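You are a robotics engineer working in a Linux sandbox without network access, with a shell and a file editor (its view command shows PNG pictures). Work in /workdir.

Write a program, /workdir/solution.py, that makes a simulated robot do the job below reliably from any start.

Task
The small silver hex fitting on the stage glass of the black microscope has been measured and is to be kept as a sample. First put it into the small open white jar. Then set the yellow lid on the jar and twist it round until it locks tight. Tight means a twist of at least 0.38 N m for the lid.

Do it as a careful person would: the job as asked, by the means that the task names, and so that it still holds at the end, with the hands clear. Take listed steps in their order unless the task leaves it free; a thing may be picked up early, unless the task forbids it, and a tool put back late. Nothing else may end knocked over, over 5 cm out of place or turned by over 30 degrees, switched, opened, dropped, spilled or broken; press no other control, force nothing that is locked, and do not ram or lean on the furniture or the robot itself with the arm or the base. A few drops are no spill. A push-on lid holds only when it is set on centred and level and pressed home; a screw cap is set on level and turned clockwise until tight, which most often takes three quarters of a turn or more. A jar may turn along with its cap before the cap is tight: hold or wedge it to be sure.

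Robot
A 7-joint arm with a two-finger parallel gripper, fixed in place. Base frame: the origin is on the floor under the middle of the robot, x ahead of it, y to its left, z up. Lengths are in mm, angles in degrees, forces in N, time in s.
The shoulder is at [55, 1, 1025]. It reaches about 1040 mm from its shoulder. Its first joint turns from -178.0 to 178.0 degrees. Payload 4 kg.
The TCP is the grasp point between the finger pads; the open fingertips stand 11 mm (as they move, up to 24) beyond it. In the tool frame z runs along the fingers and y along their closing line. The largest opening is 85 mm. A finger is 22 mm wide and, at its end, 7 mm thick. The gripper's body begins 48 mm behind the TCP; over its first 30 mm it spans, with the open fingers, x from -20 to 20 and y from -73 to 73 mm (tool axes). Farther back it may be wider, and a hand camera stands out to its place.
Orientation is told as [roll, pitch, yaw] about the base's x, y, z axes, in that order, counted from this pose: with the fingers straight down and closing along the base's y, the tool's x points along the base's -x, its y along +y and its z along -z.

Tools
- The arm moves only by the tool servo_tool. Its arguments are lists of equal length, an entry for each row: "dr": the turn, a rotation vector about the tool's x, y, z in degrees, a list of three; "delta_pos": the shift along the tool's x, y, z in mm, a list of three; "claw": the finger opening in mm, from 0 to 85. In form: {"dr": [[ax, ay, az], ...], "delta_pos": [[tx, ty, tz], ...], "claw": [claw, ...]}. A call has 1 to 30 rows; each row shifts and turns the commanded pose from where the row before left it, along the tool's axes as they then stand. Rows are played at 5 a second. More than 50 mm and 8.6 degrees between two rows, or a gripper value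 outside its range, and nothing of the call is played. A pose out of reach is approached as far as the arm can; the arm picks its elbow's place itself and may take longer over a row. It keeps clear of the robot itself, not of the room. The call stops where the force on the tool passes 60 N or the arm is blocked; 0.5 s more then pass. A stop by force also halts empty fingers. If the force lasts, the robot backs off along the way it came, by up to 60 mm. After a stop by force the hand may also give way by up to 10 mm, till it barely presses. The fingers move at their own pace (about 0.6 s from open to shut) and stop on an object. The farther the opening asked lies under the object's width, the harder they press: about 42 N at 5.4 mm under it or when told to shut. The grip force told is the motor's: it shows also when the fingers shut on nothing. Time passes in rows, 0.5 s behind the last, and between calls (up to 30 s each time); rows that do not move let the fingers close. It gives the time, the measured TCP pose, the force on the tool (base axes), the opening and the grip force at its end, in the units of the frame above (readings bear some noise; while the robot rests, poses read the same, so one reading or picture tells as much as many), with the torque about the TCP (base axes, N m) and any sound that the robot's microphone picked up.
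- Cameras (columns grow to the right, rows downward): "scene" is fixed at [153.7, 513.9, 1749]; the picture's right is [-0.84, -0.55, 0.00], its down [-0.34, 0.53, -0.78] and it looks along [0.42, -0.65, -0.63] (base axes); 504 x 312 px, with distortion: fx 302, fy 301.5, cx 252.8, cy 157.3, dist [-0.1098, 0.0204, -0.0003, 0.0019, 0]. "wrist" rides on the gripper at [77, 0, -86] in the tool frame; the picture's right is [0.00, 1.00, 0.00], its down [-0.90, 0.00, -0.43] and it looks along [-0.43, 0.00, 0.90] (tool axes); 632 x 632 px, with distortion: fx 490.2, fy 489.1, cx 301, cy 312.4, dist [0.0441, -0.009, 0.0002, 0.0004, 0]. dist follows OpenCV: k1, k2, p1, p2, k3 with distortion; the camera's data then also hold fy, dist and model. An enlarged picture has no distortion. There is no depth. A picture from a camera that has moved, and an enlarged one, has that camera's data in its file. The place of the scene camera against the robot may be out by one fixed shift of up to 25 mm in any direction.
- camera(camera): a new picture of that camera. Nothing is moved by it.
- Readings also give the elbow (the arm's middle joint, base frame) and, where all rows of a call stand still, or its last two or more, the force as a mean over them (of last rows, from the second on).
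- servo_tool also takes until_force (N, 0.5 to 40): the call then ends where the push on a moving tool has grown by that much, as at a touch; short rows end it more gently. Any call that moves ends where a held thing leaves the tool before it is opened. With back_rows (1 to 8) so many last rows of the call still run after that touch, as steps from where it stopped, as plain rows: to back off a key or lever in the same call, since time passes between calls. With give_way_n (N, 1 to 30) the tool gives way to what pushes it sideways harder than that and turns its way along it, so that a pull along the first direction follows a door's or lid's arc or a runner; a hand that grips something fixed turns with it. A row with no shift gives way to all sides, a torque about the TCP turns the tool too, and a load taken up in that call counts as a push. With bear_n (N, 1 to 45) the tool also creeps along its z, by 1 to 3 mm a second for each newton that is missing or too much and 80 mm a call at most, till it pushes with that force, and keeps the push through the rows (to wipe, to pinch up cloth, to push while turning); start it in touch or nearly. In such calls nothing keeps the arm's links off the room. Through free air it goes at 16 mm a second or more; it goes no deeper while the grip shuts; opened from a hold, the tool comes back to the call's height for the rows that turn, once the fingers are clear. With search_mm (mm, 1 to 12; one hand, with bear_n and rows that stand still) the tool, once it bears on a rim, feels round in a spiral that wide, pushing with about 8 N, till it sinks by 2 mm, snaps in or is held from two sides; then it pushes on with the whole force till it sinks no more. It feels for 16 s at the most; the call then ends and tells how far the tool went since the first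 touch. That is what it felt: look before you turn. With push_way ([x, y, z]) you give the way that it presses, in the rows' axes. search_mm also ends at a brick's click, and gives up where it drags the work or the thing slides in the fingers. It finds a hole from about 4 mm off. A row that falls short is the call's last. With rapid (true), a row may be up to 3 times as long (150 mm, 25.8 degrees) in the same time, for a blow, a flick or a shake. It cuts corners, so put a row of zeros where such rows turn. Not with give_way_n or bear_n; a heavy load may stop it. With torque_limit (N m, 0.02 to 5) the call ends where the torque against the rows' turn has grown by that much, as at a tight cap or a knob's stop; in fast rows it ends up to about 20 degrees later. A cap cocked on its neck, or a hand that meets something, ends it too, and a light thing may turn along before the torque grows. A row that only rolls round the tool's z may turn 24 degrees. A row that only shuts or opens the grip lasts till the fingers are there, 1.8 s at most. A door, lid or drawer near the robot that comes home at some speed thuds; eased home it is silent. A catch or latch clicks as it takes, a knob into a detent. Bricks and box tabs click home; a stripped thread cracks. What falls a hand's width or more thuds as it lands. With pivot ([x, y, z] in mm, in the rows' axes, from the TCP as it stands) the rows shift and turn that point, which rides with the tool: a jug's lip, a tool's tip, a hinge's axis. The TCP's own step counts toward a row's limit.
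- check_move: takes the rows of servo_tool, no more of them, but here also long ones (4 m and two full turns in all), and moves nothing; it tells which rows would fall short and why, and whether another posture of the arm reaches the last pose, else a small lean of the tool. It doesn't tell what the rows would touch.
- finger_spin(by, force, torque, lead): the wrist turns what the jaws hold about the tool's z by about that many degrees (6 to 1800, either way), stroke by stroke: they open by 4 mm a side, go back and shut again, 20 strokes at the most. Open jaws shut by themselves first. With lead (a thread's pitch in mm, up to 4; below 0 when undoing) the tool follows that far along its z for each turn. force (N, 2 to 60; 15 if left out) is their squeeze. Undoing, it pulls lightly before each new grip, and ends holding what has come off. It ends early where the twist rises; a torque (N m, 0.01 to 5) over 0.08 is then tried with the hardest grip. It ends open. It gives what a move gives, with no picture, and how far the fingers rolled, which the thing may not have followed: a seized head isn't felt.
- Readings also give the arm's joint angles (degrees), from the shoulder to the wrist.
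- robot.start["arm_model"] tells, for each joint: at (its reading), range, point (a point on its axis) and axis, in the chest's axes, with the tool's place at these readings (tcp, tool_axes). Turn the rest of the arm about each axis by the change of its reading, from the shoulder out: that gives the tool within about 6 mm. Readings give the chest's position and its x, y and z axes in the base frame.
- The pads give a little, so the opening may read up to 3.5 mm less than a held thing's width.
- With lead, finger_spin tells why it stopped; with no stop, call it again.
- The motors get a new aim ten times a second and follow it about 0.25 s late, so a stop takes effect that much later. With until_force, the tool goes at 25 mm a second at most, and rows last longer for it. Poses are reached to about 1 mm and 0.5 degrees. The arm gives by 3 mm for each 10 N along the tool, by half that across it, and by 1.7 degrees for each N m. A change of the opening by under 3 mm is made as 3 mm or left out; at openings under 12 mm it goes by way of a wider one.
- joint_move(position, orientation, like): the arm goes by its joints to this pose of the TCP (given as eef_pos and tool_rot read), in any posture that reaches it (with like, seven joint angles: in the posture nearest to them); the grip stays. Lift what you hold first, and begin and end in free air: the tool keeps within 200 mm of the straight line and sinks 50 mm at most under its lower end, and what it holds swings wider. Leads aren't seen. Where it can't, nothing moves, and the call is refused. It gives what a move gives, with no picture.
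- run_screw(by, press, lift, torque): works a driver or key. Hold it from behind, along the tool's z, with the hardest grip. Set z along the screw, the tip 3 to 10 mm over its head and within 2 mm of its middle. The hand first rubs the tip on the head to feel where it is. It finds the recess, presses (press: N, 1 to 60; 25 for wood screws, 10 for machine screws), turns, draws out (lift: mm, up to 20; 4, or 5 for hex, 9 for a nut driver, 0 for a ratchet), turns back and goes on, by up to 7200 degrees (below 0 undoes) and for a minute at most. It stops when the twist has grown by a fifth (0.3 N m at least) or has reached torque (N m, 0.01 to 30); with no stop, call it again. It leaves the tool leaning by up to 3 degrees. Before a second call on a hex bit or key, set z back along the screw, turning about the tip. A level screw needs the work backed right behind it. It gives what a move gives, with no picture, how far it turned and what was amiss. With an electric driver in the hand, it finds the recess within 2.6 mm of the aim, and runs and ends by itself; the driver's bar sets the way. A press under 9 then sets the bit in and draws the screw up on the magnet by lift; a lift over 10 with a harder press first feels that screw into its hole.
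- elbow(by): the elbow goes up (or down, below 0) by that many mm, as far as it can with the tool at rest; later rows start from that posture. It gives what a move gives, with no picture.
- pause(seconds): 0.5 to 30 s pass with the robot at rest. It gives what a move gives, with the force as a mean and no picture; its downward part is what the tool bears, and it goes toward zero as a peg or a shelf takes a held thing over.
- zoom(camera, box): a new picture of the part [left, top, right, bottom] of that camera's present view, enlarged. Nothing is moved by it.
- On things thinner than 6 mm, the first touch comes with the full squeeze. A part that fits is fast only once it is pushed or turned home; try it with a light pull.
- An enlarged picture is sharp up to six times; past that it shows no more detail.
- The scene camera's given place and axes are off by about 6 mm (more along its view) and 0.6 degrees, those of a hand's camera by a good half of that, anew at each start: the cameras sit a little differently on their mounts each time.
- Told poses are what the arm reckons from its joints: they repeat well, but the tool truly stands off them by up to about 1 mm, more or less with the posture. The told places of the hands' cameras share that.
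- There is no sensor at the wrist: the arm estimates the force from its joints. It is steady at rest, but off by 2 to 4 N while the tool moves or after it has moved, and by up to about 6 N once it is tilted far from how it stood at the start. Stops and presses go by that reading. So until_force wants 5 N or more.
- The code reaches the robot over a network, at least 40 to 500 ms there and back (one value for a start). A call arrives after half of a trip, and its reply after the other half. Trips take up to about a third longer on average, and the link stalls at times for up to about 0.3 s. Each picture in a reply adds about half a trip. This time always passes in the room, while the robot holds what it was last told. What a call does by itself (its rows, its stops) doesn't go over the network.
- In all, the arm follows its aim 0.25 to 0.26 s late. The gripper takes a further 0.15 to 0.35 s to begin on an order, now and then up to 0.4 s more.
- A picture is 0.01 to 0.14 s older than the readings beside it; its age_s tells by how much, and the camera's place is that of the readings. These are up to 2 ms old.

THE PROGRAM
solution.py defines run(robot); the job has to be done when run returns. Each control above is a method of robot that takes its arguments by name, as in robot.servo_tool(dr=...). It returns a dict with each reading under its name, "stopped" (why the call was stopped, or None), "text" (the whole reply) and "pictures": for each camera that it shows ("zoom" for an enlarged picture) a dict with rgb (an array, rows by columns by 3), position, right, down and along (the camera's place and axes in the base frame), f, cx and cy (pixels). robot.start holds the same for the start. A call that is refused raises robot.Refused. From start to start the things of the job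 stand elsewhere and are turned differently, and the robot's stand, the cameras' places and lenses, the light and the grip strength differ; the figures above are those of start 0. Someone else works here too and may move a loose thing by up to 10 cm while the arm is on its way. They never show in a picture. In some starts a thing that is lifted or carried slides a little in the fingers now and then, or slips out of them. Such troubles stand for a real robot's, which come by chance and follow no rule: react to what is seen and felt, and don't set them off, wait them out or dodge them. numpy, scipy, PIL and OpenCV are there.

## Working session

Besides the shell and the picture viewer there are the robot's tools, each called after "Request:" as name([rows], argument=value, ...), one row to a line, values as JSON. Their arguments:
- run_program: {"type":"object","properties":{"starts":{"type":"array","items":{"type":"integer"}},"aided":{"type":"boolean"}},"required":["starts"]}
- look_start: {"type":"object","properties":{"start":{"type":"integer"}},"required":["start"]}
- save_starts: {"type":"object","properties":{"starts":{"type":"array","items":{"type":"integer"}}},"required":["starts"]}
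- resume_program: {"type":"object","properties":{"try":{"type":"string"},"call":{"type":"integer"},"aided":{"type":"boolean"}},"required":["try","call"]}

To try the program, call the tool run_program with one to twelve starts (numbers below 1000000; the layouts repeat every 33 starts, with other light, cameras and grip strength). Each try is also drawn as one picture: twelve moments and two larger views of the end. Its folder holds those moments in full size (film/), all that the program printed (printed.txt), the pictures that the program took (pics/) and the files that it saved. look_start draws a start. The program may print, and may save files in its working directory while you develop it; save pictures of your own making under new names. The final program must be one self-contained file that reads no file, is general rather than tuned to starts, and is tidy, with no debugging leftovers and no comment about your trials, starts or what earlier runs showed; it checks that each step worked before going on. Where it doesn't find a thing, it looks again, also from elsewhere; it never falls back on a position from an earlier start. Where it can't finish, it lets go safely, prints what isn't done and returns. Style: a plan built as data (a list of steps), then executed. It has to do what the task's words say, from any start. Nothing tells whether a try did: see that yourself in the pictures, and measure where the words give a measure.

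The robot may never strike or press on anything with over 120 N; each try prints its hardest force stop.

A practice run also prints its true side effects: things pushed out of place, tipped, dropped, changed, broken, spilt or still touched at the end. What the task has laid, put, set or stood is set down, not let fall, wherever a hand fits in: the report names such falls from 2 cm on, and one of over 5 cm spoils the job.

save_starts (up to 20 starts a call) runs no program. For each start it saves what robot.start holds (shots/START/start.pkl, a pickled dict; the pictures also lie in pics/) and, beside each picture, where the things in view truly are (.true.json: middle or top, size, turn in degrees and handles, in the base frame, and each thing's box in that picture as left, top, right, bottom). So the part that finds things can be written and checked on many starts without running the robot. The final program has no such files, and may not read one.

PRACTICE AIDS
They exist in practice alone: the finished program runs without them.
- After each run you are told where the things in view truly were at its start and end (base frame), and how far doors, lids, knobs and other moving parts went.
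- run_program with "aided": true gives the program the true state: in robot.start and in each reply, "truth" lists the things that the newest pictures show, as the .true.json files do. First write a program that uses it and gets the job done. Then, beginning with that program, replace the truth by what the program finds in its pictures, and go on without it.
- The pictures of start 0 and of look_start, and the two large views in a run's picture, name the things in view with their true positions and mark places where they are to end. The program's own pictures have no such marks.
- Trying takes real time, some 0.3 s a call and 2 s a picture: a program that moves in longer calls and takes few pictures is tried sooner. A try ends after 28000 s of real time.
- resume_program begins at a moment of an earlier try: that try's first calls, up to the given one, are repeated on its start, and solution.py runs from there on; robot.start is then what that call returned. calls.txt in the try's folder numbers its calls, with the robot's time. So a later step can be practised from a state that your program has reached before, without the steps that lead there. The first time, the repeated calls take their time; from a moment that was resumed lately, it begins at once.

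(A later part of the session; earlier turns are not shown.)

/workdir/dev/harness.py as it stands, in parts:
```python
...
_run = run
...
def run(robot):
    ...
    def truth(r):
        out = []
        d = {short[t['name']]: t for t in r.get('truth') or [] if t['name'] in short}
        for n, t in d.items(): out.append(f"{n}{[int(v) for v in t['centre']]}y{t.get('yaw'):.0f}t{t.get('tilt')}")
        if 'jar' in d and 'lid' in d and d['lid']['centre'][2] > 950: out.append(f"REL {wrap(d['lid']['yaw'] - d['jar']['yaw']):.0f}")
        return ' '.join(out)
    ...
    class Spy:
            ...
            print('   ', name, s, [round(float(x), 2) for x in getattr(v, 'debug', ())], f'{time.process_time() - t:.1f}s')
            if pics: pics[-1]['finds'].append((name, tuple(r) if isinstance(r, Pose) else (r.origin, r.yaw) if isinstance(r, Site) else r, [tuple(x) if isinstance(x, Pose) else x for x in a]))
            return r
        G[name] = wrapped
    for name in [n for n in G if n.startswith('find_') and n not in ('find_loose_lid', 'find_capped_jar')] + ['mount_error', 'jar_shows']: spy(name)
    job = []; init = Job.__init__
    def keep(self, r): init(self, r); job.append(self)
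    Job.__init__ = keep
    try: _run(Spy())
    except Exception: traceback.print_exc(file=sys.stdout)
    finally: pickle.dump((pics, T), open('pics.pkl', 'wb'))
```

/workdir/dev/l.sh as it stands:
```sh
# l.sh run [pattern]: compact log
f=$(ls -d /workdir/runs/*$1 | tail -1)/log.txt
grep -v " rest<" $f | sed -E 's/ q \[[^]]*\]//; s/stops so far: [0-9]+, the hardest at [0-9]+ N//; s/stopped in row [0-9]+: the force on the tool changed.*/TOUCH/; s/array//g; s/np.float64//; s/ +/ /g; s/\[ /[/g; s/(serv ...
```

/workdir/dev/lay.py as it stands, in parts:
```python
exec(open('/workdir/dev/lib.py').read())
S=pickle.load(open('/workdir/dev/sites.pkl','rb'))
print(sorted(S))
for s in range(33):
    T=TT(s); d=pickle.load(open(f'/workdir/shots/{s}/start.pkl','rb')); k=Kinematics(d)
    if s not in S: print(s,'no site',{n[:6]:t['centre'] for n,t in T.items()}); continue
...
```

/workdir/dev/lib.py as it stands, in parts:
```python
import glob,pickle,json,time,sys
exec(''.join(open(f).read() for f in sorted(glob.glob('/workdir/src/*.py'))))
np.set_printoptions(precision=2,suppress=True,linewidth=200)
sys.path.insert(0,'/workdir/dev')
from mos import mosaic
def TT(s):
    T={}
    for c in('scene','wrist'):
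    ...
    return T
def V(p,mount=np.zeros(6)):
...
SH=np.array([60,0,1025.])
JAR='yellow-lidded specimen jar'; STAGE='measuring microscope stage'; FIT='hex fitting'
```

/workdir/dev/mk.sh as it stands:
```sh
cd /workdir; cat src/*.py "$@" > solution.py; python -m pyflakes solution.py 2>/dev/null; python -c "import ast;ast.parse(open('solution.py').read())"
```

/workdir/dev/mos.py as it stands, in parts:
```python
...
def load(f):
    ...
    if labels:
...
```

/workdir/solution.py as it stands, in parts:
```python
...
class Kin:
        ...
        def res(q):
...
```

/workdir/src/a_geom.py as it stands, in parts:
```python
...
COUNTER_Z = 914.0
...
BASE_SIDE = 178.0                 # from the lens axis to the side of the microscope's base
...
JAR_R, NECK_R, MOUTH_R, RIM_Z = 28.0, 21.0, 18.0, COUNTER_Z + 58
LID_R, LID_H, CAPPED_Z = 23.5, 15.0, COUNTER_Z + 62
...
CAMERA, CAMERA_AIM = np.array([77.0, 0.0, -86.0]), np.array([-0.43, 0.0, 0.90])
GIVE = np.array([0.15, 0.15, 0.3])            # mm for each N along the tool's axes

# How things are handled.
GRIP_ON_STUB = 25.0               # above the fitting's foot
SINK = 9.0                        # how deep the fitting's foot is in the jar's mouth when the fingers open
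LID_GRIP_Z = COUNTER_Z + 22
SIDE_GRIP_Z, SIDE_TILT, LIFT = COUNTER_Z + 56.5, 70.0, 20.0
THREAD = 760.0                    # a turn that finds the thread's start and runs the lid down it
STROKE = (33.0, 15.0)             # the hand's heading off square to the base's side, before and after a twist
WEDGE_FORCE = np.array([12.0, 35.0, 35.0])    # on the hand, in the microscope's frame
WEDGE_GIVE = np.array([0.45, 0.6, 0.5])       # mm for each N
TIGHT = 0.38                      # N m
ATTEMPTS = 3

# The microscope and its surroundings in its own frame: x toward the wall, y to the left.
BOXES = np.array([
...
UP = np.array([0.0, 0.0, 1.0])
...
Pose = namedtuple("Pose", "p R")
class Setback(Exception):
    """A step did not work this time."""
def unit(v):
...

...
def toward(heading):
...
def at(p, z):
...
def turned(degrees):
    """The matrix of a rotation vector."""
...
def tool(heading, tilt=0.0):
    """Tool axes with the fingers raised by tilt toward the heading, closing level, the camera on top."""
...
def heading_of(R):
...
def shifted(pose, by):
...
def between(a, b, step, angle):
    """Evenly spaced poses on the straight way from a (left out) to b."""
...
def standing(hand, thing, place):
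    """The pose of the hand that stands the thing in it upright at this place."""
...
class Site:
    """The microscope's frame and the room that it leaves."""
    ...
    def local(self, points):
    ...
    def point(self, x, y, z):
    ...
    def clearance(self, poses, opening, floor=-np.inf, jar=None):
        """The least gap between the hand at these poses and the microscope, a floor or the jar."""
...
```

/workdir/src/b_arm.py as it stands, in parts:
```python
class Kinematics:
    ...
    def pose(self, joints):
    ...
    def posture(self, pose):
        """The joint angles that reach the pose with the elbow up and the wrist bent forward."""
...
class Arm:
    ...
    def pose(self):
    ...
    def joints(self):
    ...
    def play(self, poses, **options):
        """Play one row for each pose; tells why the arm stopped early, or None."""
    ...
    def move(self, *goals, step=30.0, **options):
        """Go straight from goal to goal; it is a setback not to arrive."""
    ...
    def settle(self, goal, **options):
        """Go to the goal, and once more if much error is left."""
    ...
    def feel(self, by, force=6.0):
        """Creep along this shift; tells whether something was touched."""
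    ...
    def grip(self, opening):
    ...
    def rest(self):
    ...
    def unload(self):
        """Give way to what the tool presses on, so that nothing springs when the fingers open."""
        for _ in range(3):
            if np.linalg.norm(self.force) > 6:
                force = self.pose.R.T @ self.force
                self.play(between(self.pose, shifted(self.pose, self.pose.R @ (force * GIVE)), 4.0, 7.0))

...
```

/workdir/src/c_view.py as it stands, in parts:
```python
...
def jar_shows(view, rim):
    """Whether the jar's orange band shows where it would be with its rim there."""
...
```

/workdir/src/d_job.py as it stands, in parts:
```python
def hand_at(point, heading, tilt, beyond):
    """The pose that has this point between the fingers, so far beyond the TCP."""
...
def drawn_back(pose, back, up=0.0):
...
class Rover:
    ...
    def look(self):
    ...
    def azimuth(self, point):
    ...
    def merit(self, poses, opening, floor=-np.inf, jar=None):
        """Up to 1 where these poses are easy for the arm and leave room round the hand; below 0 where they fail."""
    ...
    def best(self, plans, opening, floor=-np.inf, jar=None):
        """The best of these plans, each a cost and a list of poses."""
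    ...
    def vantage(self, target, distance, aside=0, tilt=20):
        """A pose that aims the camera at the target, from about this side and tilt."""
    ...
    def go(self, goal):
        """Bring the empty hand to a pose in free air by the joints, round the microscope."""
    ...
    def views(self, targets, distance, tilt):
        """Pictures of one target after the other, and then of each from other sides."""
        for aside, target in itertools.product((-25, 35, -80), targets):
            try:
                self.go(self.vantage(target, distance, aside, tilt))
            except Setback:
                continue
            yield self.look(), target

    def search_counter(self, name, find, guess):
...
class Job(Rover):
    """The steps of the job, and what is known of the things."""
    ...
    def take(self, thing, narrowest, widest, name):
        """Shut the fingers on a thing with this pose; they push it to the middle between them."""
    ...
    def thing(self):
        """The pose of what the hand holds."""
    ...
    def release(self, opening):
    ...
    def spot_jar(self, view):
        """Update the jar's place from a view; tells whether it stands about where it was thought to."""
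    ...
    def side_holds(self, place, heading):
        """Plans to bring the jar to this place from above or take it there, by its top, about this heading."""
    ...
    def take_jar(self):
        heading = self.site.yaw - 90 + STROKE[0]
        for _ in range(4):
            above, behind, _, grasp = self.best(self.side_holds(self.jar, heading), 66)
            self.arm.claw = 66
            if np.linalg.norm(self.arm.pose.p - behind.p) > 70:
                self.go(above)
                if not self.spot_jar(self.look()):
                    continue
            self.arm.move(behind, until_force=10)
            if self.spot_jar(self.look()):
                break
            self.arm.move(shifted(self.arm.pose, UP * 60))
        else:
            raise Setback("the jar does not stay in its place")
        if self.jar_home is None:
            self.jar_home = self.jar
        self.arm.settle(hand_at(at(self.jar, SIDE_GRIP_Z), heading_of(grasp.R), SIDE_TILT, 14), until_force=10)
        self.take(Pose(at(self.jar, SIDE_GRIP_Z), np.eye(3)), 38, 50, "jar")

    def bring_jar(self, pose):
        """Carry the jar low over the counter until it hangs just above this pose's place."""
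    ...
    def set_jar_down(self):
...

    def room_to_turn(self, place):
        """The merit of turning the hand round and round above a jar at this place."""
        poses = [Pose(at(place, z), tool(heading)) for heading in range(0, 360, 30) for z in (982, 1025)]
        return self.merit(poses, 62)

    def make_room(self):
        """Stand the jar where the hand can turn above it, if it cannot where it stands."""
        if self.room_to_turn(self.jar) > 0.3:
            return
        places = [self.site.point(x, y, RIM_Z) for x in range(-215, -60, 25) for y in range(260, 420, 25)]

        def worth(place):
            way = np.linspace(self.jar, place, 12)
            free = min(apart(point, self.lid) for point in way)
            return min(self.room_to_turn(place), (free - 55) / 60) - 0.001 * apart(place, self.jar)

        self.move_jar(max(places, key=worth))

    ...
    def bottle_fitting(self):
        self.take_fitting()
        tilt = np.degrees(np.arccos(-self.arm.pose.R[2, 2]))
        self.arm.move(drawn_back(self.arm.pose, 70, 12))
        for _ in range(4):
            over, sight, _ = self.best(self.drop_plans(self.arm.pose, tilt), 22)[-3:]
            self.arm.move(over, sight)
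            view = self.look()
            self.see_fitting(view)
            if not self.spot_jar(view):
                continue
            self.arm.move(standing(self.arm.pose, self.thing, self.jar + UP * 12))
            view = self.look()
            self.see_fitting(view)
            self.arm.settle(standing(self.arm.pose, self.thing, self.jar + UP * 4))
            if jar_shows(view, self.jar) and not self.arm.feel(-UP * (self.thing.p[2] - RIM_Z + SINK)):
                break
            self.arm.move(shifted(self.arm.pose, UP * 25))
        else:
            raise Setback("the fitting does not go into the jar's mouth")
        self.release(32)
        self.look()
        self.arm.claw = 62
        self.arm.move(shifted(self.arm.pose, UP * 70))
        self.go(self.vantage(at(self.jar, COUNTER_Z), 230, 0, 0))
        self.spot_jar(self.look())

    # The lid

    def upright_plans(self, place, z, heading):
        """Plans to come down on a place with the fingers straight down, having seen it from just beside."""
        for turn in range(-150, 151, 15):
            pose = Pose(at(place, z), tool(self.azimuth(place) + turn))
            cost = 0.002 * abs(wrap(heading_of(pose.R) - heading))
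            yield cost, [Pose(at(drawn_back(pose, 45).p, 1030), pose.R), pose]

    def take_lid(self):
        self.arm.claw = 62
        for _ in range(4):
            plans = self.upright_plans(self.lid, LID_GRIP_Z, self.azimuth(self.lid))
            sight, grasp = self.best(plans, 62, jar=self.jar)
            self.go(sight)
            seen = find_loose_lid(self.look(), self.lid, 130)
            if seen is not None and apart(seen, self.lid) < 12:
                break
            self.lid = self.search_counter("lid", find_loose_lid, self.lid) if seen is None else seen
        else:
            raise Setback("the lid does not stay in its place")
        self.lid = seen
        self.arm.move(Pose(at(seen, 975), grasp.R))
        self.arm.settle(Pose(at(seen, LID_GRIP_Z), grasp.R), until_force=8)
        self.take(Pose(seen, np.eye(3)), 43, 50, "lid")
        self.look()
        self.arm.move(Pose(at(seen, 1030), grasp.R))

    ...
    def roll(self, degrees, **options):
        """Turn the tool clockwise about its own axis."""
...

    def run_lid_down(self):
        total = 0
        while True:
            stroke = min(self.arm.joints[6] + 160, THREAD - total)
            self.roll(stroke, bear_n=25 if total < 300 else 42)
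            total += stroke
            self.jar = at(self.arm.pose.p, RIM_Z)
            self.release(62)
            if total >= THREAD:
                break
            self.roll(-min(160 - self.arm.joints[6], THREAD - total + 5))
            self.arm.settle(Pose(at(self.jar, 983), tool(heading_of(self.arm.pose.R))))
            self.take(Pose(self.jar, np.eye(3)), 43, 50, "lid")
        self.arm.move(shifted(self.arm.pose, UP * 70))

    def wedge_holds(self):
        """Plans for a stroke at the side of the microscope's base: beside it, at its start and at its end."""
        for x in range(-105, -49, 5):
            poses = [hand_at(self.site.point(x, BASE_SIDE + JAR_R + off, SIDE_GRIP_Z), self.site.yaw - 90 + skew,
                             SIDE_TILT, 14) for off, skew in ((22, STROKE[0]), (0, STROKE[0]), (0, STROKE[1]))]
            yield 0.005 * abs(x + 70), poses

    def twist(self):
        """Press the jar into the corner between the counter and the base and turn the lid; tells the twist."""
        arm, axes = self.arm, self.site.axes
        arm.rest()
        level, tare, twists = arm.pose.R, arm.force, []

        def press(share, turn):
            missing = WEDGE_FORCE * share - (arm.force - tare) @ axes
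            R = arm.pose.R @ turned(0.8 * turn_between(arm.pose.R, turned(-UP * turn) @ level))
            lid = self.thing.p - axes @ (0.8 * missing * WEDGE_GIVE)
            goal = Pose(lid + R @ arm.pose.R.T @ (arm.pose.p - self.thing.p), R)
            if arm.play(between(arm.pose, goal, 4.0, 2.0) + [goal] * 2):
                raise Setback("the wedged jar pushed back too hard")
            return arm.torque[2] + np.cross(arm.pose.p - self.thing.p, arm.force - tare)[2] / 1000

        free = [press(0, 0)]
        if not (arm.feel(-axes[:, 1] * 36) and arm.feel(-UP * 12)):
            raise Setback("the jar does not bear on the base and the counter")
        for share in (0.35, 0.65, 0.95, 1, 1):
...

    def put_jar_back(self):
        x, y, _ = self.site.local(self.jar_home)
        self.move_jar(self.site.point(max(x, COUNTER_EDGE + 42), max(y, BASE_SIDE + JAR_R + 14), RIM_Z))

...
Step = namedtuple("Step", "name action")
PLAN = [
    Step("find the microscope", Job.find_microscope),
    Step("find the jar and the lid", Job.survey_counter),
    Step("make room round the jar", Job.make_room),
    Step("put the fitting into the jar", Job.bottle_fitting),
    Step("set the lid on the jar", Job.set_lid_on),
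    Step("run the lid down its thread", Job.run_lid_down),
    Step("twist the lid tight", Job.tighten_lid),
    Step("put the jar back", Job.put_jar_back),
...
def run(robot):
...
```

```bash
cd /workdir && cp -r src dev/src_v1 && python - <<'E'
import re
p='src/a_geom.py'; s=open(p).read()
old=s[s.index("# How things are handled."):s.index("# The microscope and its surroundings")]
new='''# How things are handled.
GRIP_ON_STUB = 28.0               # above the fitting's foot
SINK = 9.0                        # the fitting's foot is at least this deep in the jar's mouth when the fingers open
LID_GRIP_Z, CAP_GRIP_Z = COUNTER_Z + 22, COUNTER_Z + 69
SIDE_GRIP_Z, SIDE_TILT, SIDE_SKEW, LIFT = COUNTER_Z + 56.5, 70.0, 30.0, 18.0
THREAD, THREAD_PUSH = 400.0, 14.0             # a turn and a push that run the lid down its thread
EDGE_SIDE = 48.0                  # where the fingers bear on the lid's edge, from straight opposite the base
EDGE_FORCE = 54.0                 # all the force on the hand while it twists the wedged jar's lid
TIGHT = 0.38                      # N m
ATTEMPTS = 6

'''
s=s.replace(old,new); open(p,'w').write(s)

p='src/d_job.py'; s=open(p).read()
def swap(start,end,new):
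    global s
    i=s.index(start); j=s.index(end,i); s=s[:i]+new+s[j:]
s=s.replace("heading = self.site.yaw - 90 + STROKE[0]\n","heading = self.site.yaw - 90 + SIDE_SKEW\n")
swap("    def room_to_turn","    def make_room",'''    def room_to_turn(self, place):
        """The merit of turning the hand round and round above a jar at this place."""
        poses = [Pose(at(place, z), tool(self.azimuth(place) + turn)) for turn in range(0, 360, 30) for z in (982, 1030)]
        return min(self.merit(poses[:2], 62), (self.site.clearance(poses, 62) - 3) / 17)

''')
swap("            self.arm.settle(standing(self.arm.pose, self.thing, self.jar + UP * 4))","    # The lid",'''            self.arm.settle(standing(self.arm.pose, self.thing, self.jar + UP * 4))
            if jar_shows(view, self.jar) and self.arm.feel(-UP * 34) and self.thing.p[2] < RIM_Z - SINK:
                break
            self.arm.move(Pose(at(self.arm.pose.p, sight.p[2]), self.arm.pose.R))
        else:
            raise Setback("the fitting does not go into the jar's mouth")
        self.arm.play([self.arm.pose] * 5, bear_n=8, push_way=(self.arm.pose.R.T @ -UP).tolist())
        self.arm.grip(25)
        self.held = None
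        self.look()
        self.arm.move(shifted(self.arm.pose, UP * 70), step=10)
        self.arm.claw = 62
        self.go(self.vantage(at(self.jar, COUNTER_Z), 230, 0, 0))
        self.spot_jar(self.look())

''')
swap("    def run_lid_down","    def put_jar_back",'''    def run_lid_down(self):
        total = 0
        while True:
            stroke = min(self.arm.joints[6] + 160, THREAD - total)
            self.roll(stroke, bear_n=THREAD_PUSH)
            total += stroke
            self.jar = at(self.arm.pose.p, RIM_Z)
            self.release(62)
            if total >= THREAD:
                break
            self.roll(-min(160 - self.arm.joints[6], THREAD - total + 5))
            self.arm.settle(Pose(at(self.jar, CAP_GRIP_Z), tool(heading_of(self.arm.pose.R))))
            self.take(Pose(self.jar, np.eye(3)), 43, 50, "lid")
        self.arm.move(shifted(self.arm.pose, UP * 70))

    def edge_axes(self):
        """At the place on the lid's edge where the fingers bear: the level ways outward and clockwise."""
        heading = self.site.yaw + 90 - EDGE_SIDE
        return toward(heading), toward(heading - 90)

    def edge_plans(self, jar):
        """Plans to lay the side of the shut fingers on the lid's edge, halfway between its top and its wall."""
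        out, ahead = self.edge_axes()
        normal, slope = unit(out + UP), unit(out - UP)
        for slant in range(5, 41, 5):
            z = turned(normal * slant * np.sign(np.cross(ahead, slope) @ normal)) @ ahead
            R = np.column_stack([normal, np.cross(z, normal), z])
            touch = Pose(at(jar, CAPPED_Z) + out * LID_R - R @ (-11, 0, 13) - ahead * 4, R)
            yield 0.01 * abs(slant - 15), [shifted(touch, normal * 60), shifted(touch, ahead * 12), touch]

    def wedge_plans(self):
        """Plans to stand the jar against the side of the microscope's base: beside it and touching it."""
        for x, skew in itertools.product(range(-100, -49, 10), (SIDE_SKEW - 10, SIDE_SKEW)):
            places = [self.site.point(x, BASE_SIDE + JAR_R + off, SIDE_GRIP_Z) for off in (20, 0)]
            poses = [hand_at(place, self.site.yaw - 90 + skew, SIDE_TILT, 14) for place in places]
            edge = max(self.merit(edge_poses, 0) for _, edge_poses in self.edge_plans(places[1]))
            yield 0.003 * abs(x + 80) + 0.005 * abs(skew - SIDE_SKEW) - edge, poses

    def wedge_jar(self):
        self.take_jar()
        self.bring_jar(self.best(self.wedge_plans(), 0)[0])
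        if not self.arm.feel(-self.site.axes[:, 1] * 34):
            raise Setback("the jar does not meet the base")
        self.set_jar_down()
        self.arm.move(drawn_back(self.arm.pose, 60), drawn_back(self.arm.pose, 60, 40))
        self.spot_jar(self.look())

    def twist(self):
        """Press the jar by its lid's edge into the corner between the counter and the base, and push that edge
        round; tells the twist that it took."""
        arm, (out, ahead) = self.arm, self.edge_axes()
        off, _, touch = self.best(self.edge_plans(self.jar), 0)
        arm.claw = 0
        self.go(off)
        arm.settle(shifted(touch, touch.R[:, 0] * 8), until_force=8)
        arm.rest()
        tare, pushes = arm.force, []
        if not arm.feel(-touch.R[:, 0] * 16):
            raise Setback("the fingers did not meet the lid's edge")
        start = arm.pose.p
        for share in (0.3, 0.55, 0.8) + (1,) * 12:
            force = arm.force - tare
            pushes.append(-force @ ahead)
            load = share * np.sqrt((EDGE_FORCE ** 2 - min(pushes[-1] + 3, 30) ** 2) / 2)
            step = (out * (force @ out - load) + UP * (force[2] - load)) * 0.4 + ahead * 3
            if (arm.pose.p - start) @ ahead > 14 or arm.play(between(arm.pose, shifted(arm.pose, step), 3, 7)):
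                break
            self.probe(force @ out, force[2], pushes[-1], (arm.pose.p - start) @ ahead)
        arm.unload()
        arm.move(shifted(arm.pose, touch.R[:, 0] * 10))
        arm.rest()
        self.probe(*((arm.force - tare) @ np.column_stack([out, UP, -ahead])), 0)
        arm.move(shifted(arm.pose, touch.R[:, 0] * 50))
        return max(pushes) * LID_R / 1000

    def probe(self, *values):
        pass

    def tighten_lid(self):
        for _ in range(2):
            print("twist", self.twist())
            self.arm.claw = 66
            self.go(self.best(self.side_holds(self.jar, self.site.yaw - 90 + SIDE_SKEW), 66)[0])
            self.spot_jar(self.look())

''')
s=s.replace('''    Step("twist the lid tight", Job.tighten_lid),''','''    Step("wedge the jar", Job.wedge_jar),
    Step("twist the lid tight", Job.tighten_lid),''')
s=s.replace("        self.look()\n        self.arm.move(Pose(at(seen, 1030), grasp.R))","        self.arm.move(Pose(at(seen, 1030), grasp.R))")
open(p,'w').write(s)

p='src/b_arm.py'; s=open(p).read()
s=s.replace('''        for _ in range(3):
            if np.linalg.norm(self.force) > 6:
                force = self.pose.R.T @ self.force
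                self.play(between(self.pose, shifted(self.pose, self.pose.R @ (force * GIVE)), 4.0, 7.0))''','''        for _ in range(3):
            if np.linalg.norm(self.force) > 6:
                self.play(between(self.pose, shifted(self.pose, self.force * GIVE), 4.0, 7.0))''')
open(p,'w').write(s)
p='src/a_geom.py'; s=open(p).read()
s=s.replace("GIVE = np.array([0.15, 0.15, 0.3])            # mm for each N along the tool's axes","GIVE = 0.4                        # about how far the arm gives, mm for each N")
open(p,'w').write(s)

p='dev/harness.py'; s=open(p).read()
s=s.replace('''    try: _run(Spy())
''','''    def probe(self, *v):
        if 'truth' in robot.start:
            Spy.n += 1; print('# probe', np.array(v), truth(robot.camera(camera='wrist')))
        else: print('# probe', np.array(v))
    Job.probe = probe
    def plain(v):
        if isinstance(v, Pose): return ('Pose', v.p, v.R)
        if isinstance(v, Site): return ('Site', v.origin, v.yaw)
        if isinstance(v, tuple): return ('tuple',) + tuple(map(plain, v))
        return v
    def fancy(v):
        if isinstance(v, tuple): return Pose(*v[1:]) if v[0] == 'Pose' else Site(*v[1:]) if v[0] == 'Site' else tuple(map(fancy, v[1:]))
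        return v
    states = {}
    def marked(step):
        def action(j):
            print('STEP', step.name, 'call', Spy.n)
            states[Spy.n] = dict(step=step.name, job={k: plain(v) for k, v in j.__dict__.items() if k not in ('robot', 'arm', 'kinematics')}, claw=j.arm.claw,
                start={**{k: Spy.start[k] for k in ('arm_model', 'chest position')}, **{k: v for k, v in j.arm.reading.items() if k not in ('pictures', 'truth')}})
            pickle.dump(states, open('states.pkl', 'wb'))
            step.action(j)
        return step._replace(action=action)
    PLAN[:] = map(marked, PLAN)
    if 'STATE' in G:
        import base64
        st = pickle.loads(base64.b64decode(STATE)); Spy.start = st['start']; Spy.n = st['n']
        del PLAN[:[p.name for p in PLAN].index(st['step'])]
        def keep(self, r):
            init(self, r); job.append(self); self.arm.claw = st['claw']
            for k, v in st['job'].items(): setattr(self, k, fancy(v))
        Job.__init__ = keep
    try: _run(Spy())
''')
open(p,'w').write(s)
E
cat > dev/res.py <<'E'
# res.py run call : build solution.py that resumes at the plan step that began after that call
import sys,pickle,glob,base64,subprocess
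r=glob.glob(f'/workdir/runs/*{sys.argv[1]}')[-1]; S=pickle.load(open(r+'/states.pkl','rb'))
if len(sys.argv)<3: print({k:v['step'] for k,v in S.items()}); sys.exit()
st=S[int(sys.argv[2])]; st['n']=int(sys.argv[2])
open('/workdir/dev/state.py','w').write(f"\nSTATE = {base64.b64encode(pickle.dumps(st))!r}\n")
subprocess.run(['sh','/workdir/dev/mk.sh','dev/harness.py','dev/state.py']+sys.argv[3:])
E
sh dev/mk.sh dev/harness.py; python - <<'E'
exec(open('/workdir/dev/lib.py').read())
S=pickle.load(open('/workdir/dev/sites.pkl','rb'))
class Rb: pass
for s in S:
    r=Rb(); r.start=pickle.load(open(f'/workdir/shots/{s}/start.pkl','rb')); j=Job(r); j.site=Site(*S[s]); t=time.time()
    p=j.best(j.wedge_plans(),0); jar=p[1].p+14*p[1].R[:,2]
    e=j.best(j.edge_plans(jar),0)
    print(s,j.site.local(jar).round(),round(j.merit(p,0),2),'edge',round(j.merit(e,0),2),j.site.axes.T@e[2].R[:,2],j.kinematics.posture(e[2]).round(),round(j.room_to_turn(np.array(TT(s)[JAR]['centre'])),2),round(time.time()-t,1))
E
```

```text
3 [-80. 206. 970.] 1 edge 1 [ 0.78 -0.6  -0.18] [  51.   40.    0.  124.   89.   79. -120.] 0.76 0.1
5 [-80. 206. 971.] 1 edge 1 [ 0.78 -0.6  -0.18] [  22.   41.    0.  120.  117.   70. -119.] -0.7 0.1
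9 [-80. 206. 970.] 1 edge 1 [ 0.78 -0.6  -0.18] [  32.   41.    0.  122.  107.   74. -119.] 1 0.1
12 [-100.  206.  970.] 0.62 edge 1 [ 0.78 -0.6  -0.18] [ 58.  57.   0.  76.  78.  87. -89.] -0.18 0.1
15 [-80. 206. 970.] 1 edge 1 [ 0.78 -0.6  -0.18] [  27.   43.    0.  114.  111.   70. -114.] -0.18 0.1
16 [-80. 206. 971.] 1 edge 1 [ 0.78 -0.6  -0.18] [  24.   44.    0.  112.  112.   69. -113.] -0.63 0.1
17 [-80. 206. 970.] 1 edge 1 [ 0.78 -0.6  -0.18] [ -22.   41.    0.  123.  115.   72. -121.] 0.82 0.1
19 [-80. 206. 970.] 1 edge 1 [ 0.78 -0.6  -0.18] [ -26.   50.    0.   94.  113.   62. -102.] -0.69 0.1
20 [-50. 206. 970.] 1 edge 0.78 [ 0.85 -0.27 -0.45] [   5.   22.    0.  132. -147.   40. -158.] -0.18 0.1
21 [-50. 206. 970.] 1 edge 0.78 [ 0.71 -0.7  -0.06] [  70.   46.    0.  133.  111.   86. -134.] 0.94 0.1
22 [-50. 206. 970.] 0.96 edge 0.14 [ 0.71 -0.7  -0.06] [ 101.   46.    0.  140.  124.   90. -141.] -0.18 0.1
25 [-80. 206. 970.] 1 edge 1 [ 0.78 -0.6  -0.18] [ -32.   41.    0.  121.  126.   68. -121.] -0.18 0.1
27 [-80. 206. 970.] 1 edge 1 [ 0.78 -0.6  -0.18] [  25.   41.    0.  123.  114.   72. -120.] 1 0.1
30 [-80. 206. 970.] 1 edge 1 [ 0.78 -0.6  -0.18] [  27.   40.    0.  125.  113.   73. -122.] -0.18 0.1
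```

```bash
cd /workdir && sed -i 's/range(-100, -49, 10), (SIDE_SKEW/range(-100, 1, 10), (SIDE_SKEW/' src/d_job.py && python - <<'E'
exec(open('/workdir/dev/lib.py').read())
S=pickle.load(open('/workdir/dev/sites.pkl','rb'))
class Rb: pass
for s in (20,21,22):
    r=Rb(); r.start=pickle.load(open(f'/workdir/shots/{s}/start.pkl','rb')); j=Job(r); j.site=Site(*S[s])
    if s==20: print(j.kinematics.limits)
    for x in (-80,-50,-20,0):
        print(s,x,[(round(min(map(j.kinematics.ease,p)),1),round(j.site.clearance(p,0))) for c,p in j.edge_plans(j.site.point(x,206,970))])
    p=j.best(j.wedge_plans(),0); jar=p[1].p+14*p[1].R[:,2]; e=j.best(j.edge_plans(jar),0)
    print(s,j.site.local(jar).round(),round(j.merit(p,0),2),'edge',round(j.merit(e,0),2))
E
sh dev/mk.sh dev/harness.py
```

```text
[[-175.  175.]
 [-126.  126.]
 [-175.  175.]
 [   2.  145.]
 [-175.  175.]
 [-117.  117.]
 [-175.  175.]]
20 -80 [(np.float64(-0.2), 77), (np.float64(-0.3), 71), (np.float64(-0.4), 65), (np.float64(-0.4), 58), (np.float64(-0.5), 50), (np.float64(-0.5), 43), (np.float64(0.2), 35), (np.float64(0.5), 29)]
20 -50 [(np.float64(0.2), 75), (np.float64(0.1), 69), (np.float64(0.0), 62), (np.float64(0.1), 56), (np.float64(-0.6), 49), (np.float64(-0.5), 41), (np.float64(0.3), 34), (np.float64(0.8), 24)]
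20 -20 [(np.float64(0.7), 75), (np.float64(0.5), 69), (np.float64(0.5), 62), (np.float64(0.3), 56), (np.float64(-0.3), 49), (np.float64(-0.3), 41), (np.float64(-0.1), 32), (np.float64(0.7), 20)]
20 0 [(np.float64(1.0), 75), (np.float64(0.8), 69), (np.float64(0.8), 62), (np.float64(0.5), 56), (np.float64(-0.2), 49), (np.float64(-0.5), 41), (np.float64(-0.2), 32), (np.float64(0.6), 20)]
20 [ -0. 206. 970.] 1 edge 0.99
21 -80 [(np.float64(0.4), 77), (np.float64(0.1), 71), (np.float64(-0.2), 65), (np.float64(-0.3), 58), (np.float64(-0.5), 50), (np.float64(-0.5), 43), (np.float64(-0.5), 35), (np.float64(-0.4), 29)]
21 -50 [(np.float64(0.8), 75), (np.float64(0.5), 69), (np.float64(0.3), 62), (np.float64(0.1), 56), (np.float64(-0.0), 49), (np.float64(-0.1), 41), (np.float64(-0.1), 34), (np.float64(0.0), 24)]
21 -20 [(1, 75), (np.float64(0.9), 69), (np.float64(0.7), 62), (np.float64(0.5), 56), (np.float64(0.4), 49), (np.float64(0.3), 41), (np.float64(0.4), 32), (np.float64(0.4), 20)]
21 0 [(1, 75), (1, 69), (np.float64(1.0), 62), (np.float64(0.8), 56), (np.float64(0.7), 49), (np.float64(0.6), 41), (np.float64(0.7), 32), (np.float64(0.7), 20)]
21 [-30. 206. 970.] 1 edge 1
22 -80 [(np.float64(-0.3), 77), (np.float64(-0.6), 71), (np.float64(-0.7), 65), (np.float64(-0.9), 58), (np.float64(-0.9), 50), (np.float64(-0.8), 43), (np.float64(-0.7), 35), (np.float64(-0.4), 29)]
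22 -50 [(np.float64(0.1), 75), (np.float64(-0.1), 69), (np.float64(-0.3), 62), (np.float64(-0.4), 56), (np.float64(-0.4), 49), (np.float64(-0.4), 41), (np.float64(-0.2), 34), (np.float64(-0.2), 24)]
22 -20 [(np.float64(0.6), 75), (np.float64(0.3), 69), (np.float64(0.2), 62), (np.float64(0.1), 56), (np.float64(0.0), 49), (np.float64(0.1), 41), (np.float64(-0.0), 32), (np.float64(-0.5), 20)]
22 0 [(np.float64(0.9), 75), (np.float64(0.7), 69), (np.float64(0.5), 62), (np.float64(0.4), 56), (np.float64(0.3), 49), (np.float64(0.4), 41), (np.float64(0.1), 32), (np.float64(-0.6), 20)]
22 [ -0. 206. 970.] 1 edge 0.88
```

Request:
run_program(starts=[0,5], aided=true)

```text
start 0: the program ran to its end; ended at 255 s after 169 calls; force stops 0; side effects: none; picture: runs/032_start0/film.png
truly, at the start (base frame, mm): hex fitting middle [668.0, -235.0, 1155.0], turned 179.0 degrees; yellow-lidded specimen jar middle [479.0, 144.0, 943.0], turned 160.0 degrees; measuring microscope lamp dial middle [541.0, -90.0, 978.0], turned to 180.0 degrees (shut 0.0, open 180.0); lid middle [550.0, 220.0, 921.0], turned -90.0 degrees; measuring microscope stage middle [690.0, -201.0, 1114.0], slid to 0.0 (shut -20.0, open 20.0); measuring microscope cross slide middle [689.0, -200.0, 1062.0], slid to 0.0 (shut -20.0, open 20.0)
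truly, at the end (base frame, mm): yellow-lidded specimen jar middle [478.0, 163.0, 943.0], turned 33.0 degrees; lid middle [478.0, 163.0, 968.0], turned -131.0 degrees; micrometer case middle [650.0, 420.0, 926.0], turned -90.0 degrees; outside micrometer middle [650.0, 415.0, 935.0], turned -90.0 degrees; measuring microscope lamp dial middle [541.0, -90.0, 978.0], turned to 180.0 degrees (shut 0.0, open 180.0); third counter unit shallow drawer middle [630.0, 155.0, 766.0], slid to 0.0 (shut 0.0, open 394.0); instrument case middle [850.0, 340.0, 927.0], turned -93.0 degrees
truly, parts that move: measuring microscope lamp dial turns from 0 (shut) to 180 (open) degrees: 180 at the start, 180 to 180 on the way, 180 at the end; measuring microscope stage slides from -20 (shut) to 20 (open) mm: 0 at the start, 0 to 0 on the way, 0 at the end; measuring microscope cross slide slides from -20 (shut) to 20 (open) mm: 0 at the start, 0 to 0 on the way, 0 at the end; measuring microscope head slides from 0 (shut) to 40 (open) mm: 10 at the start, 10 to 10 on the way, 10 at the end; measuring microscope front feed screw turns from -3600 (shut) to 3600 (open) degrees: 0 at the start, 0 to 0 on the way, 0 at the end; third counter unit shallow drawer slides from 0 (shut) to 394 (open) mm: 0 at the start, 0 to 0 on the way, 0 at the end; measuring microscope side feed screw turns from -3600 (shut) to 3600 (open) degrees: 0 at the start, 0 to 0 on the way, 0 at the end; fourth counter unit shallow drawer slides from 0 (shut) to 394 (open) mm: 0 at the start, 0 to 0 on the way, 0 at the end

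start 5: the program ran to its end; ended at 224 s after 127 calls; force stops 0; side effects: none; picture: runs/032_start5/film.png
truly, at the start (base frame, mm): hex fitting middle [706.0, -202.0, 1155.0], turned 80.0 degrees; yellow-lidded specimen jar middle [769.0, 34.0, 943.0], turned 45.0 degrees; measuring microscope lamp dial middle [591.0, -140.0, 978.0], turned to 180.0 degrees (shut 0.0, open 180.0); lid middle [550.0, 256.0, 921.0], turned -90.0 degrees; measuring microscope front feed screw middle [574.0, -313.0, 1062.0], turned to 0.0 degrees (shut -3600.0, open 3600.0); measuring microscope stage middle [740.0, -251.0, 1114.0], slid to 0.0 (shut -20.0, open 20.0)
truly, at the end (base frame, mm): yellow-lidded specimen jar middle [650.0, -2.0, 943.0], turned -67.0 degrees; lid middle [650.0, -2.0, 968.0], turned -100.0 degrees; measuring microscope lamp dial middle [591.0, -140.0, 978.0], turned to 180.0 degrees (shut 0.0, open 180.0); measuring microscope cross slide middle [739.0, -250.0, 1062.0], slid to 0.0 (shut -20.0, open 20.0); measuring microscope stage middle [740.0, -251.0, 1114.0], slid to 0.0 (shut -20.0, open 20.0); instrument case middle [900.0, 176.0, 944.0], turned -90.0 degrees; measuring microscope front feed screw middle [574.0, -313.0, 1062.0], turned to 0.0 degrees (shut -3600.0, open 3600.0)
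truly, parts that move: measuring microscope lamp dial turns from 0 (shut) to 180 (open) degrees: 180 at the start, 180 to 180 on the way, 180 at the end; measuring microscope front feed screw turns from -3600 (shut) to 3600 (open) degrees: 0 at the start, 0 to 0 on the way, 0 at the end; measuring microscope stage slides from -20 (shut) to 20 (open) mm: 0 at the start, 0 to 0 on the way, 0 at the end; measuring microscope head slides from 0 (shut) to 40 (open) mm: 10 at the start, 10 to 10 on the way, 10 at the end; measuring microscope cross slide slides from -20 (shut) to 20 (open) mm: 0 at the start, 0 to 0 on the way, 0 at the end; third counter unit shallow drawer slides from 0 (shut) to 394 (open) mm: 0 at the start, 0 to 0 on the way, 0 at the end; measuring microscope side feed screw turns from -3600 (shut) to 3600 (open) degrees: 0 at the start, 0 to 0 on the way, 0 at the end
```

```bash
cd /workdir && for r in 032_start0 032_start5; do echo $r; sh dev/l.sh $r "STEP|probe|twist [0-9]|PIC.*(bottle|set_lid|wedge|tight|take_jar)|^[a-zA-Z].*: |feel" 170 | sed 's/fit\[[^]]*\]y-*[0-9]*t0 //'; done
```

```text
032_start0
STEP find the microscope call 0
STEP find the jar and the lid call 7
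STEP make room round the jar call 22
STEP put the fitting into the jar call 22
26 PIC 7 views<find_fitting<take_fitting<bottle_fitting<action jar[479, 144, 943]y160t0
30 PIC 8 take_fitting<bottle_fitting<action jar[479, 144, 943]y160t0
34 PIC 9 views<find_fitting<take_fitting<bottle_fitting<action jar[479, 144, 943]y160t0
38 PIC 10 take_fitting<bottle_fitting<action jar[479, 144, 943]y160t0
42 PIC 11 take_fitting<bottle_fitting<action jar[479, 144, 943]y160t0
45 PIC 12 take_fitting<bottle_fitting<action jar[479, 144, 943]y160t0
49 PIC 13 bottle_fitting<action jar[479, 144, 943]y160t0 lid[550, 220, 921]y-90t0
52 PIC 14 bottle_fitting<action jar[479, 144, 943]y160t0 lid[550, 220, 921]y-90t0
54 t91 feel<bottle_fitting<action [469.5 151. 987.8] h-38.4 t59.7 r0.1 F [0.6 -1.4 0.5] Tz 0.07 g 20.0 41.8 TOUCH
58 PIC 15 bottle_fitting<action jar[479, 144, 943]y160t0 lid[550, 220, 921]y-90t0
63 PIC 16 bottle_fitting<action jar[475, 162, 943]y-178t0 lid[550, 220, 921]y-90t0
STEP set the lid on the jar call 63
66 PIC 17 take_lid<set_lid_on<action jar[475, 162, 943]y-178t0 lid[550, 220, 921]y-90t0
75 PIC 18 set_lid_on<action jar[475, 162, 943]y-178t0 lid[431, 146, 1015]y-93t1 REL 85
78 PIC 19 set_lid_on<action jar[475, 162, 943]y-178t0 lid[476, 162, 993]y-93t0 REL 85
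80 t126 feel<set_lid_on<action [477. 162.4 985.4] h21.2 t0.1 r0.1 F [0.1 -1.4 1.3] Tz 0.0 g 47.1 41.8 TOUCH
STEP run the lid down its thread call 80
STEP wedge the jar call 96
100 PIC 20 take_jar<wedge_jar<action jar[479, 162, 943]y27t0 lid[479, 162, 968]y-133t0 REL -160
103 PIC 21 take_jar<wedge_jar<action jar[479, 162, 943]y27t0 lid[479, 162, 968]y-133t0 REL -160
107 t181 feel<wedge_jar<action [606.2 20. 980.2] h-60.3 t69.9 r-0.5 F [1. -0.4 -2.2] Tz -0.19 g 46.7 41.3 TOUCH
108 t182 feel<set_jar_down<wedge_jar [607. 19.5 974.9] h-60.9 t70.4 r0.0 F [1.2 -0.9 0.8] Tz -0.21 g 46.7 41.8 TOUCH
112 PIC 22 wedge_jar<action jar[615, 7, 943]y22t0 lid[615, 7, 968]y-137t0 REL -159
STEP twist the lid tight call 112
116 t195 feel<twist<tighten_lid [623.1 38.5 984.8] h-28.5 t79.9 r38.9 F [1.7 0. 0.3] Tz -0.02 g 0.0 23.4 TOUCH
# probe [1.3 1.5 -0. 1.9] fit[622, 2, 933]y132t1 jar[613, 6, 943]y22t1 lid[613, 6, 968]y-137t1 REL -159
# probe [4.6 6.4 3.4 1.9] fit[621, 2, 933]y132t1 jar[612, 6, 943]y22t1 lid[612, 5, 968]y-138t1 REL -160
# probe [11.2 13.9 4.5 0.7] fit[618, 2, 933]y132t2 jar[608, 5, 943]y22t2 lid[608, 5, 968]y-140t2 REL -162
# probe [17.9 23. 8.8 0.7] fit[616, 1, 933]y132t2 jar[606, 5, 943]y22t2 lid[606, 5, 968]y-140t2 REL -162
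# probe [24.7 28.6 11.5 0.6] fit[614, 1, 933]y130t2 jar[605, 5, 943]y20t2 lid[604, 4, 968]y-143t2 REL -163
# probe [23.3 31.3 16.4 1.5] fit[613, 0, 933]y127t2 jar[604, 5, 943]y16t2 lid[604, 4, 968]y-146t2 REL -162
# probe [1.7 1.5 0.3 0. ] jar[603, 6, 943]y15t0 lid[603, 6, 968]y-149t0 REL -164
twist 0.3978165755616119
136 PIC 23 tighten_lid<action jar[603, 6, 943]y15t0 lid[603, 6, 968]y-149t0 REL -164
140 t221 feel<twist<tighten_lid [612.8 37.9 983.4] h-27.9 t79.9 r39.0 F [1.1 -1.7 0.4] Tz 0.18 g 0.0 33.0 stops so far: 1 TOUCH
# probe [-0. 0.2 -1.1 0.8] jar[602, 5, 943]y15t0 lid[602, 5, 968]y-149t0 REL -164
# probe [6.3 7.2 3.2 0.8] fit[610, 0, 932]y125t1 jar[601, 5, 943]y15t1 lid[601, 5, 968]y-149t1 REL -164
# probe [12.8 15.5 6.4 0.5] fit[609, 0, 932]y125t1 jar[600, 5, 942]y15t1 lid[600, 4, 968]y-149t1 REL -164
# probe [19.3 24.6 9.2 -0.6] fit[608, 0, 932]y125t1 jar[599, 5, 942]y15t1 lid[599, 4, 968]y-149t1 REL -164
# probe [23.5 29. 12.1 -0. ] fit[607, 0, 932]y125t1 jar[599, 5, 942]y15t1 lid[599, 4, 968]y-149t1 REL -164
# probe [0.1 -2. -0.2 0. ] jar[598, 6, 943]y13t0 lid[598, 6, 968]y-151t0 REL -164
twist 0.307460328939782
158 PIC 24 tighten_lid<action jar[598, 6, 943]y13t0 lid[598, 6, 968]y-151t0 REL -164
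STEP put the jar back call 158
161 PIC 25 take_jar<move_jar<put_jar_back<action jar[598, 6, 943]y13t0 lid[598, 6, 968]y-151t0 REL -164
165 t251 feel<set_jar_down<move_jar [470.6 173.7 975.1] h-55.9 t70.1 r0.0 F [1.1 -1.4 0.9] Tz -0.04 g 46.7 41.4 stops so far: 2 TOUCH
032_start5
STEP find the microscope call 0
STEP find the jar and the lid call 7
STEP make room round the jar call 22
26 PIC 7 take_jar<move_jar<make_room<action jar[769, 34, 943]y45t0 lid[550, 256, 921]y-90t0
29 PIC 8 take_jar<move_jar<make_room<action jar[755, -15, 943]y42t0 lid[550, 256, 921]y-90t0
33 PIC 9 take_jar<move_jar<make_room<action jar[755, -15, 943]y42t0 lid[550, 256, 921]y-90t0
36 PIC 10 take_jar<move_jar<make_room<action jar[755, -15, 943]y42t0 lid[550, 256, 921]y-90t0
40 t80 feel<set_jar_down<move_jar [617.2 94.9 975.6] h-65.1 t70.2 r-0.1 F [0.2 2.3 0.1] Tz 0.22 g 40.3 23.1 TOUCH
STEP put the fitting into the jar call 44
48 PIC 12 views<find_fitting<take_fitting<bottle_fitting<action jar[624, 81, 943]y42t0
52 PIC 13 take_fitting<bottle_fitting<action jar[624, 81, 943]y42t0
56 PIC 14 take_fitting<bottle_fitting<action jar[624, 81, 943]y42t0
59 PIC 15 take_fitting<bottle_fitting<action jar[624, 81, 943]y42t0
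63 PIC 16 bottle_fitting<action jar[624, 81, 943]y42t0 lid[550, 256, 921]y-90t0
66 PIC 17 bottle_fitting<action fit[623, 83, 1003]y88t1 jar[624, 81, 943]y42t0 lid[550, 256, 921]y-90t0
68 t118 feel<bottle_fitting<action [616. 91. 987.5] h-52.2 t60.2 r0.0 F [-3.2 3.6 1.4] Tz 0.27 g 20.1 22.7 TOUCH
72 PIC 18 bottle_fitting<action fit[624, 81, 966]y87t1 jar[624, 81, 943]y42t0 lid[550, 256, 921]y-90t0
77 PIC 19 bottle_fitting<action jar[625, 86, 943]y57t0 lid[550, 256, 921]y-90t0
STEP set the lid on the jar call 77
80 PIC 20 take_lid<set_lid_on<action jar[625, 86, 943]y57t0 lid[550, 256, 921]y-90t0
88 PIC 21 set_lid_on<action jar[625, 86, 943]y57t0 lid[581, 69, 1016]y-94t0 REL -151
91 PIC 22 set_lid_on<action jar[625, 86, 943]y57t0 lid[625, 87, 996]y-97t0 REL -154
93 t157 feel<set_lid_on<action [624. 87.5 991.3] h23.5 t0.4 r0.1 F [-2. -1.2 1.6] Tz 0.11 g 47.1 22.2 TOUCH
STEP run the lid down its thread call 94
STEP wedge the jar call 113
117 PIC 23 take_jar<wedge_jar<action jar[627, 84, 943]y-65t0 lid[627, 84, 968]y-99t0 REL -34
120 PIC 24 take_jar<wedge_jar<action jar[627, 84, 943]y-65t0 lid[627, 84, 968]y-99t0 REL -34
wedge the jar: the arm did not get there (stopped in row 10: the held thing left the tool; the commanded pose is now the measured one)
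Not done: wedge the jar; twist the lid tight; put the jar back
```

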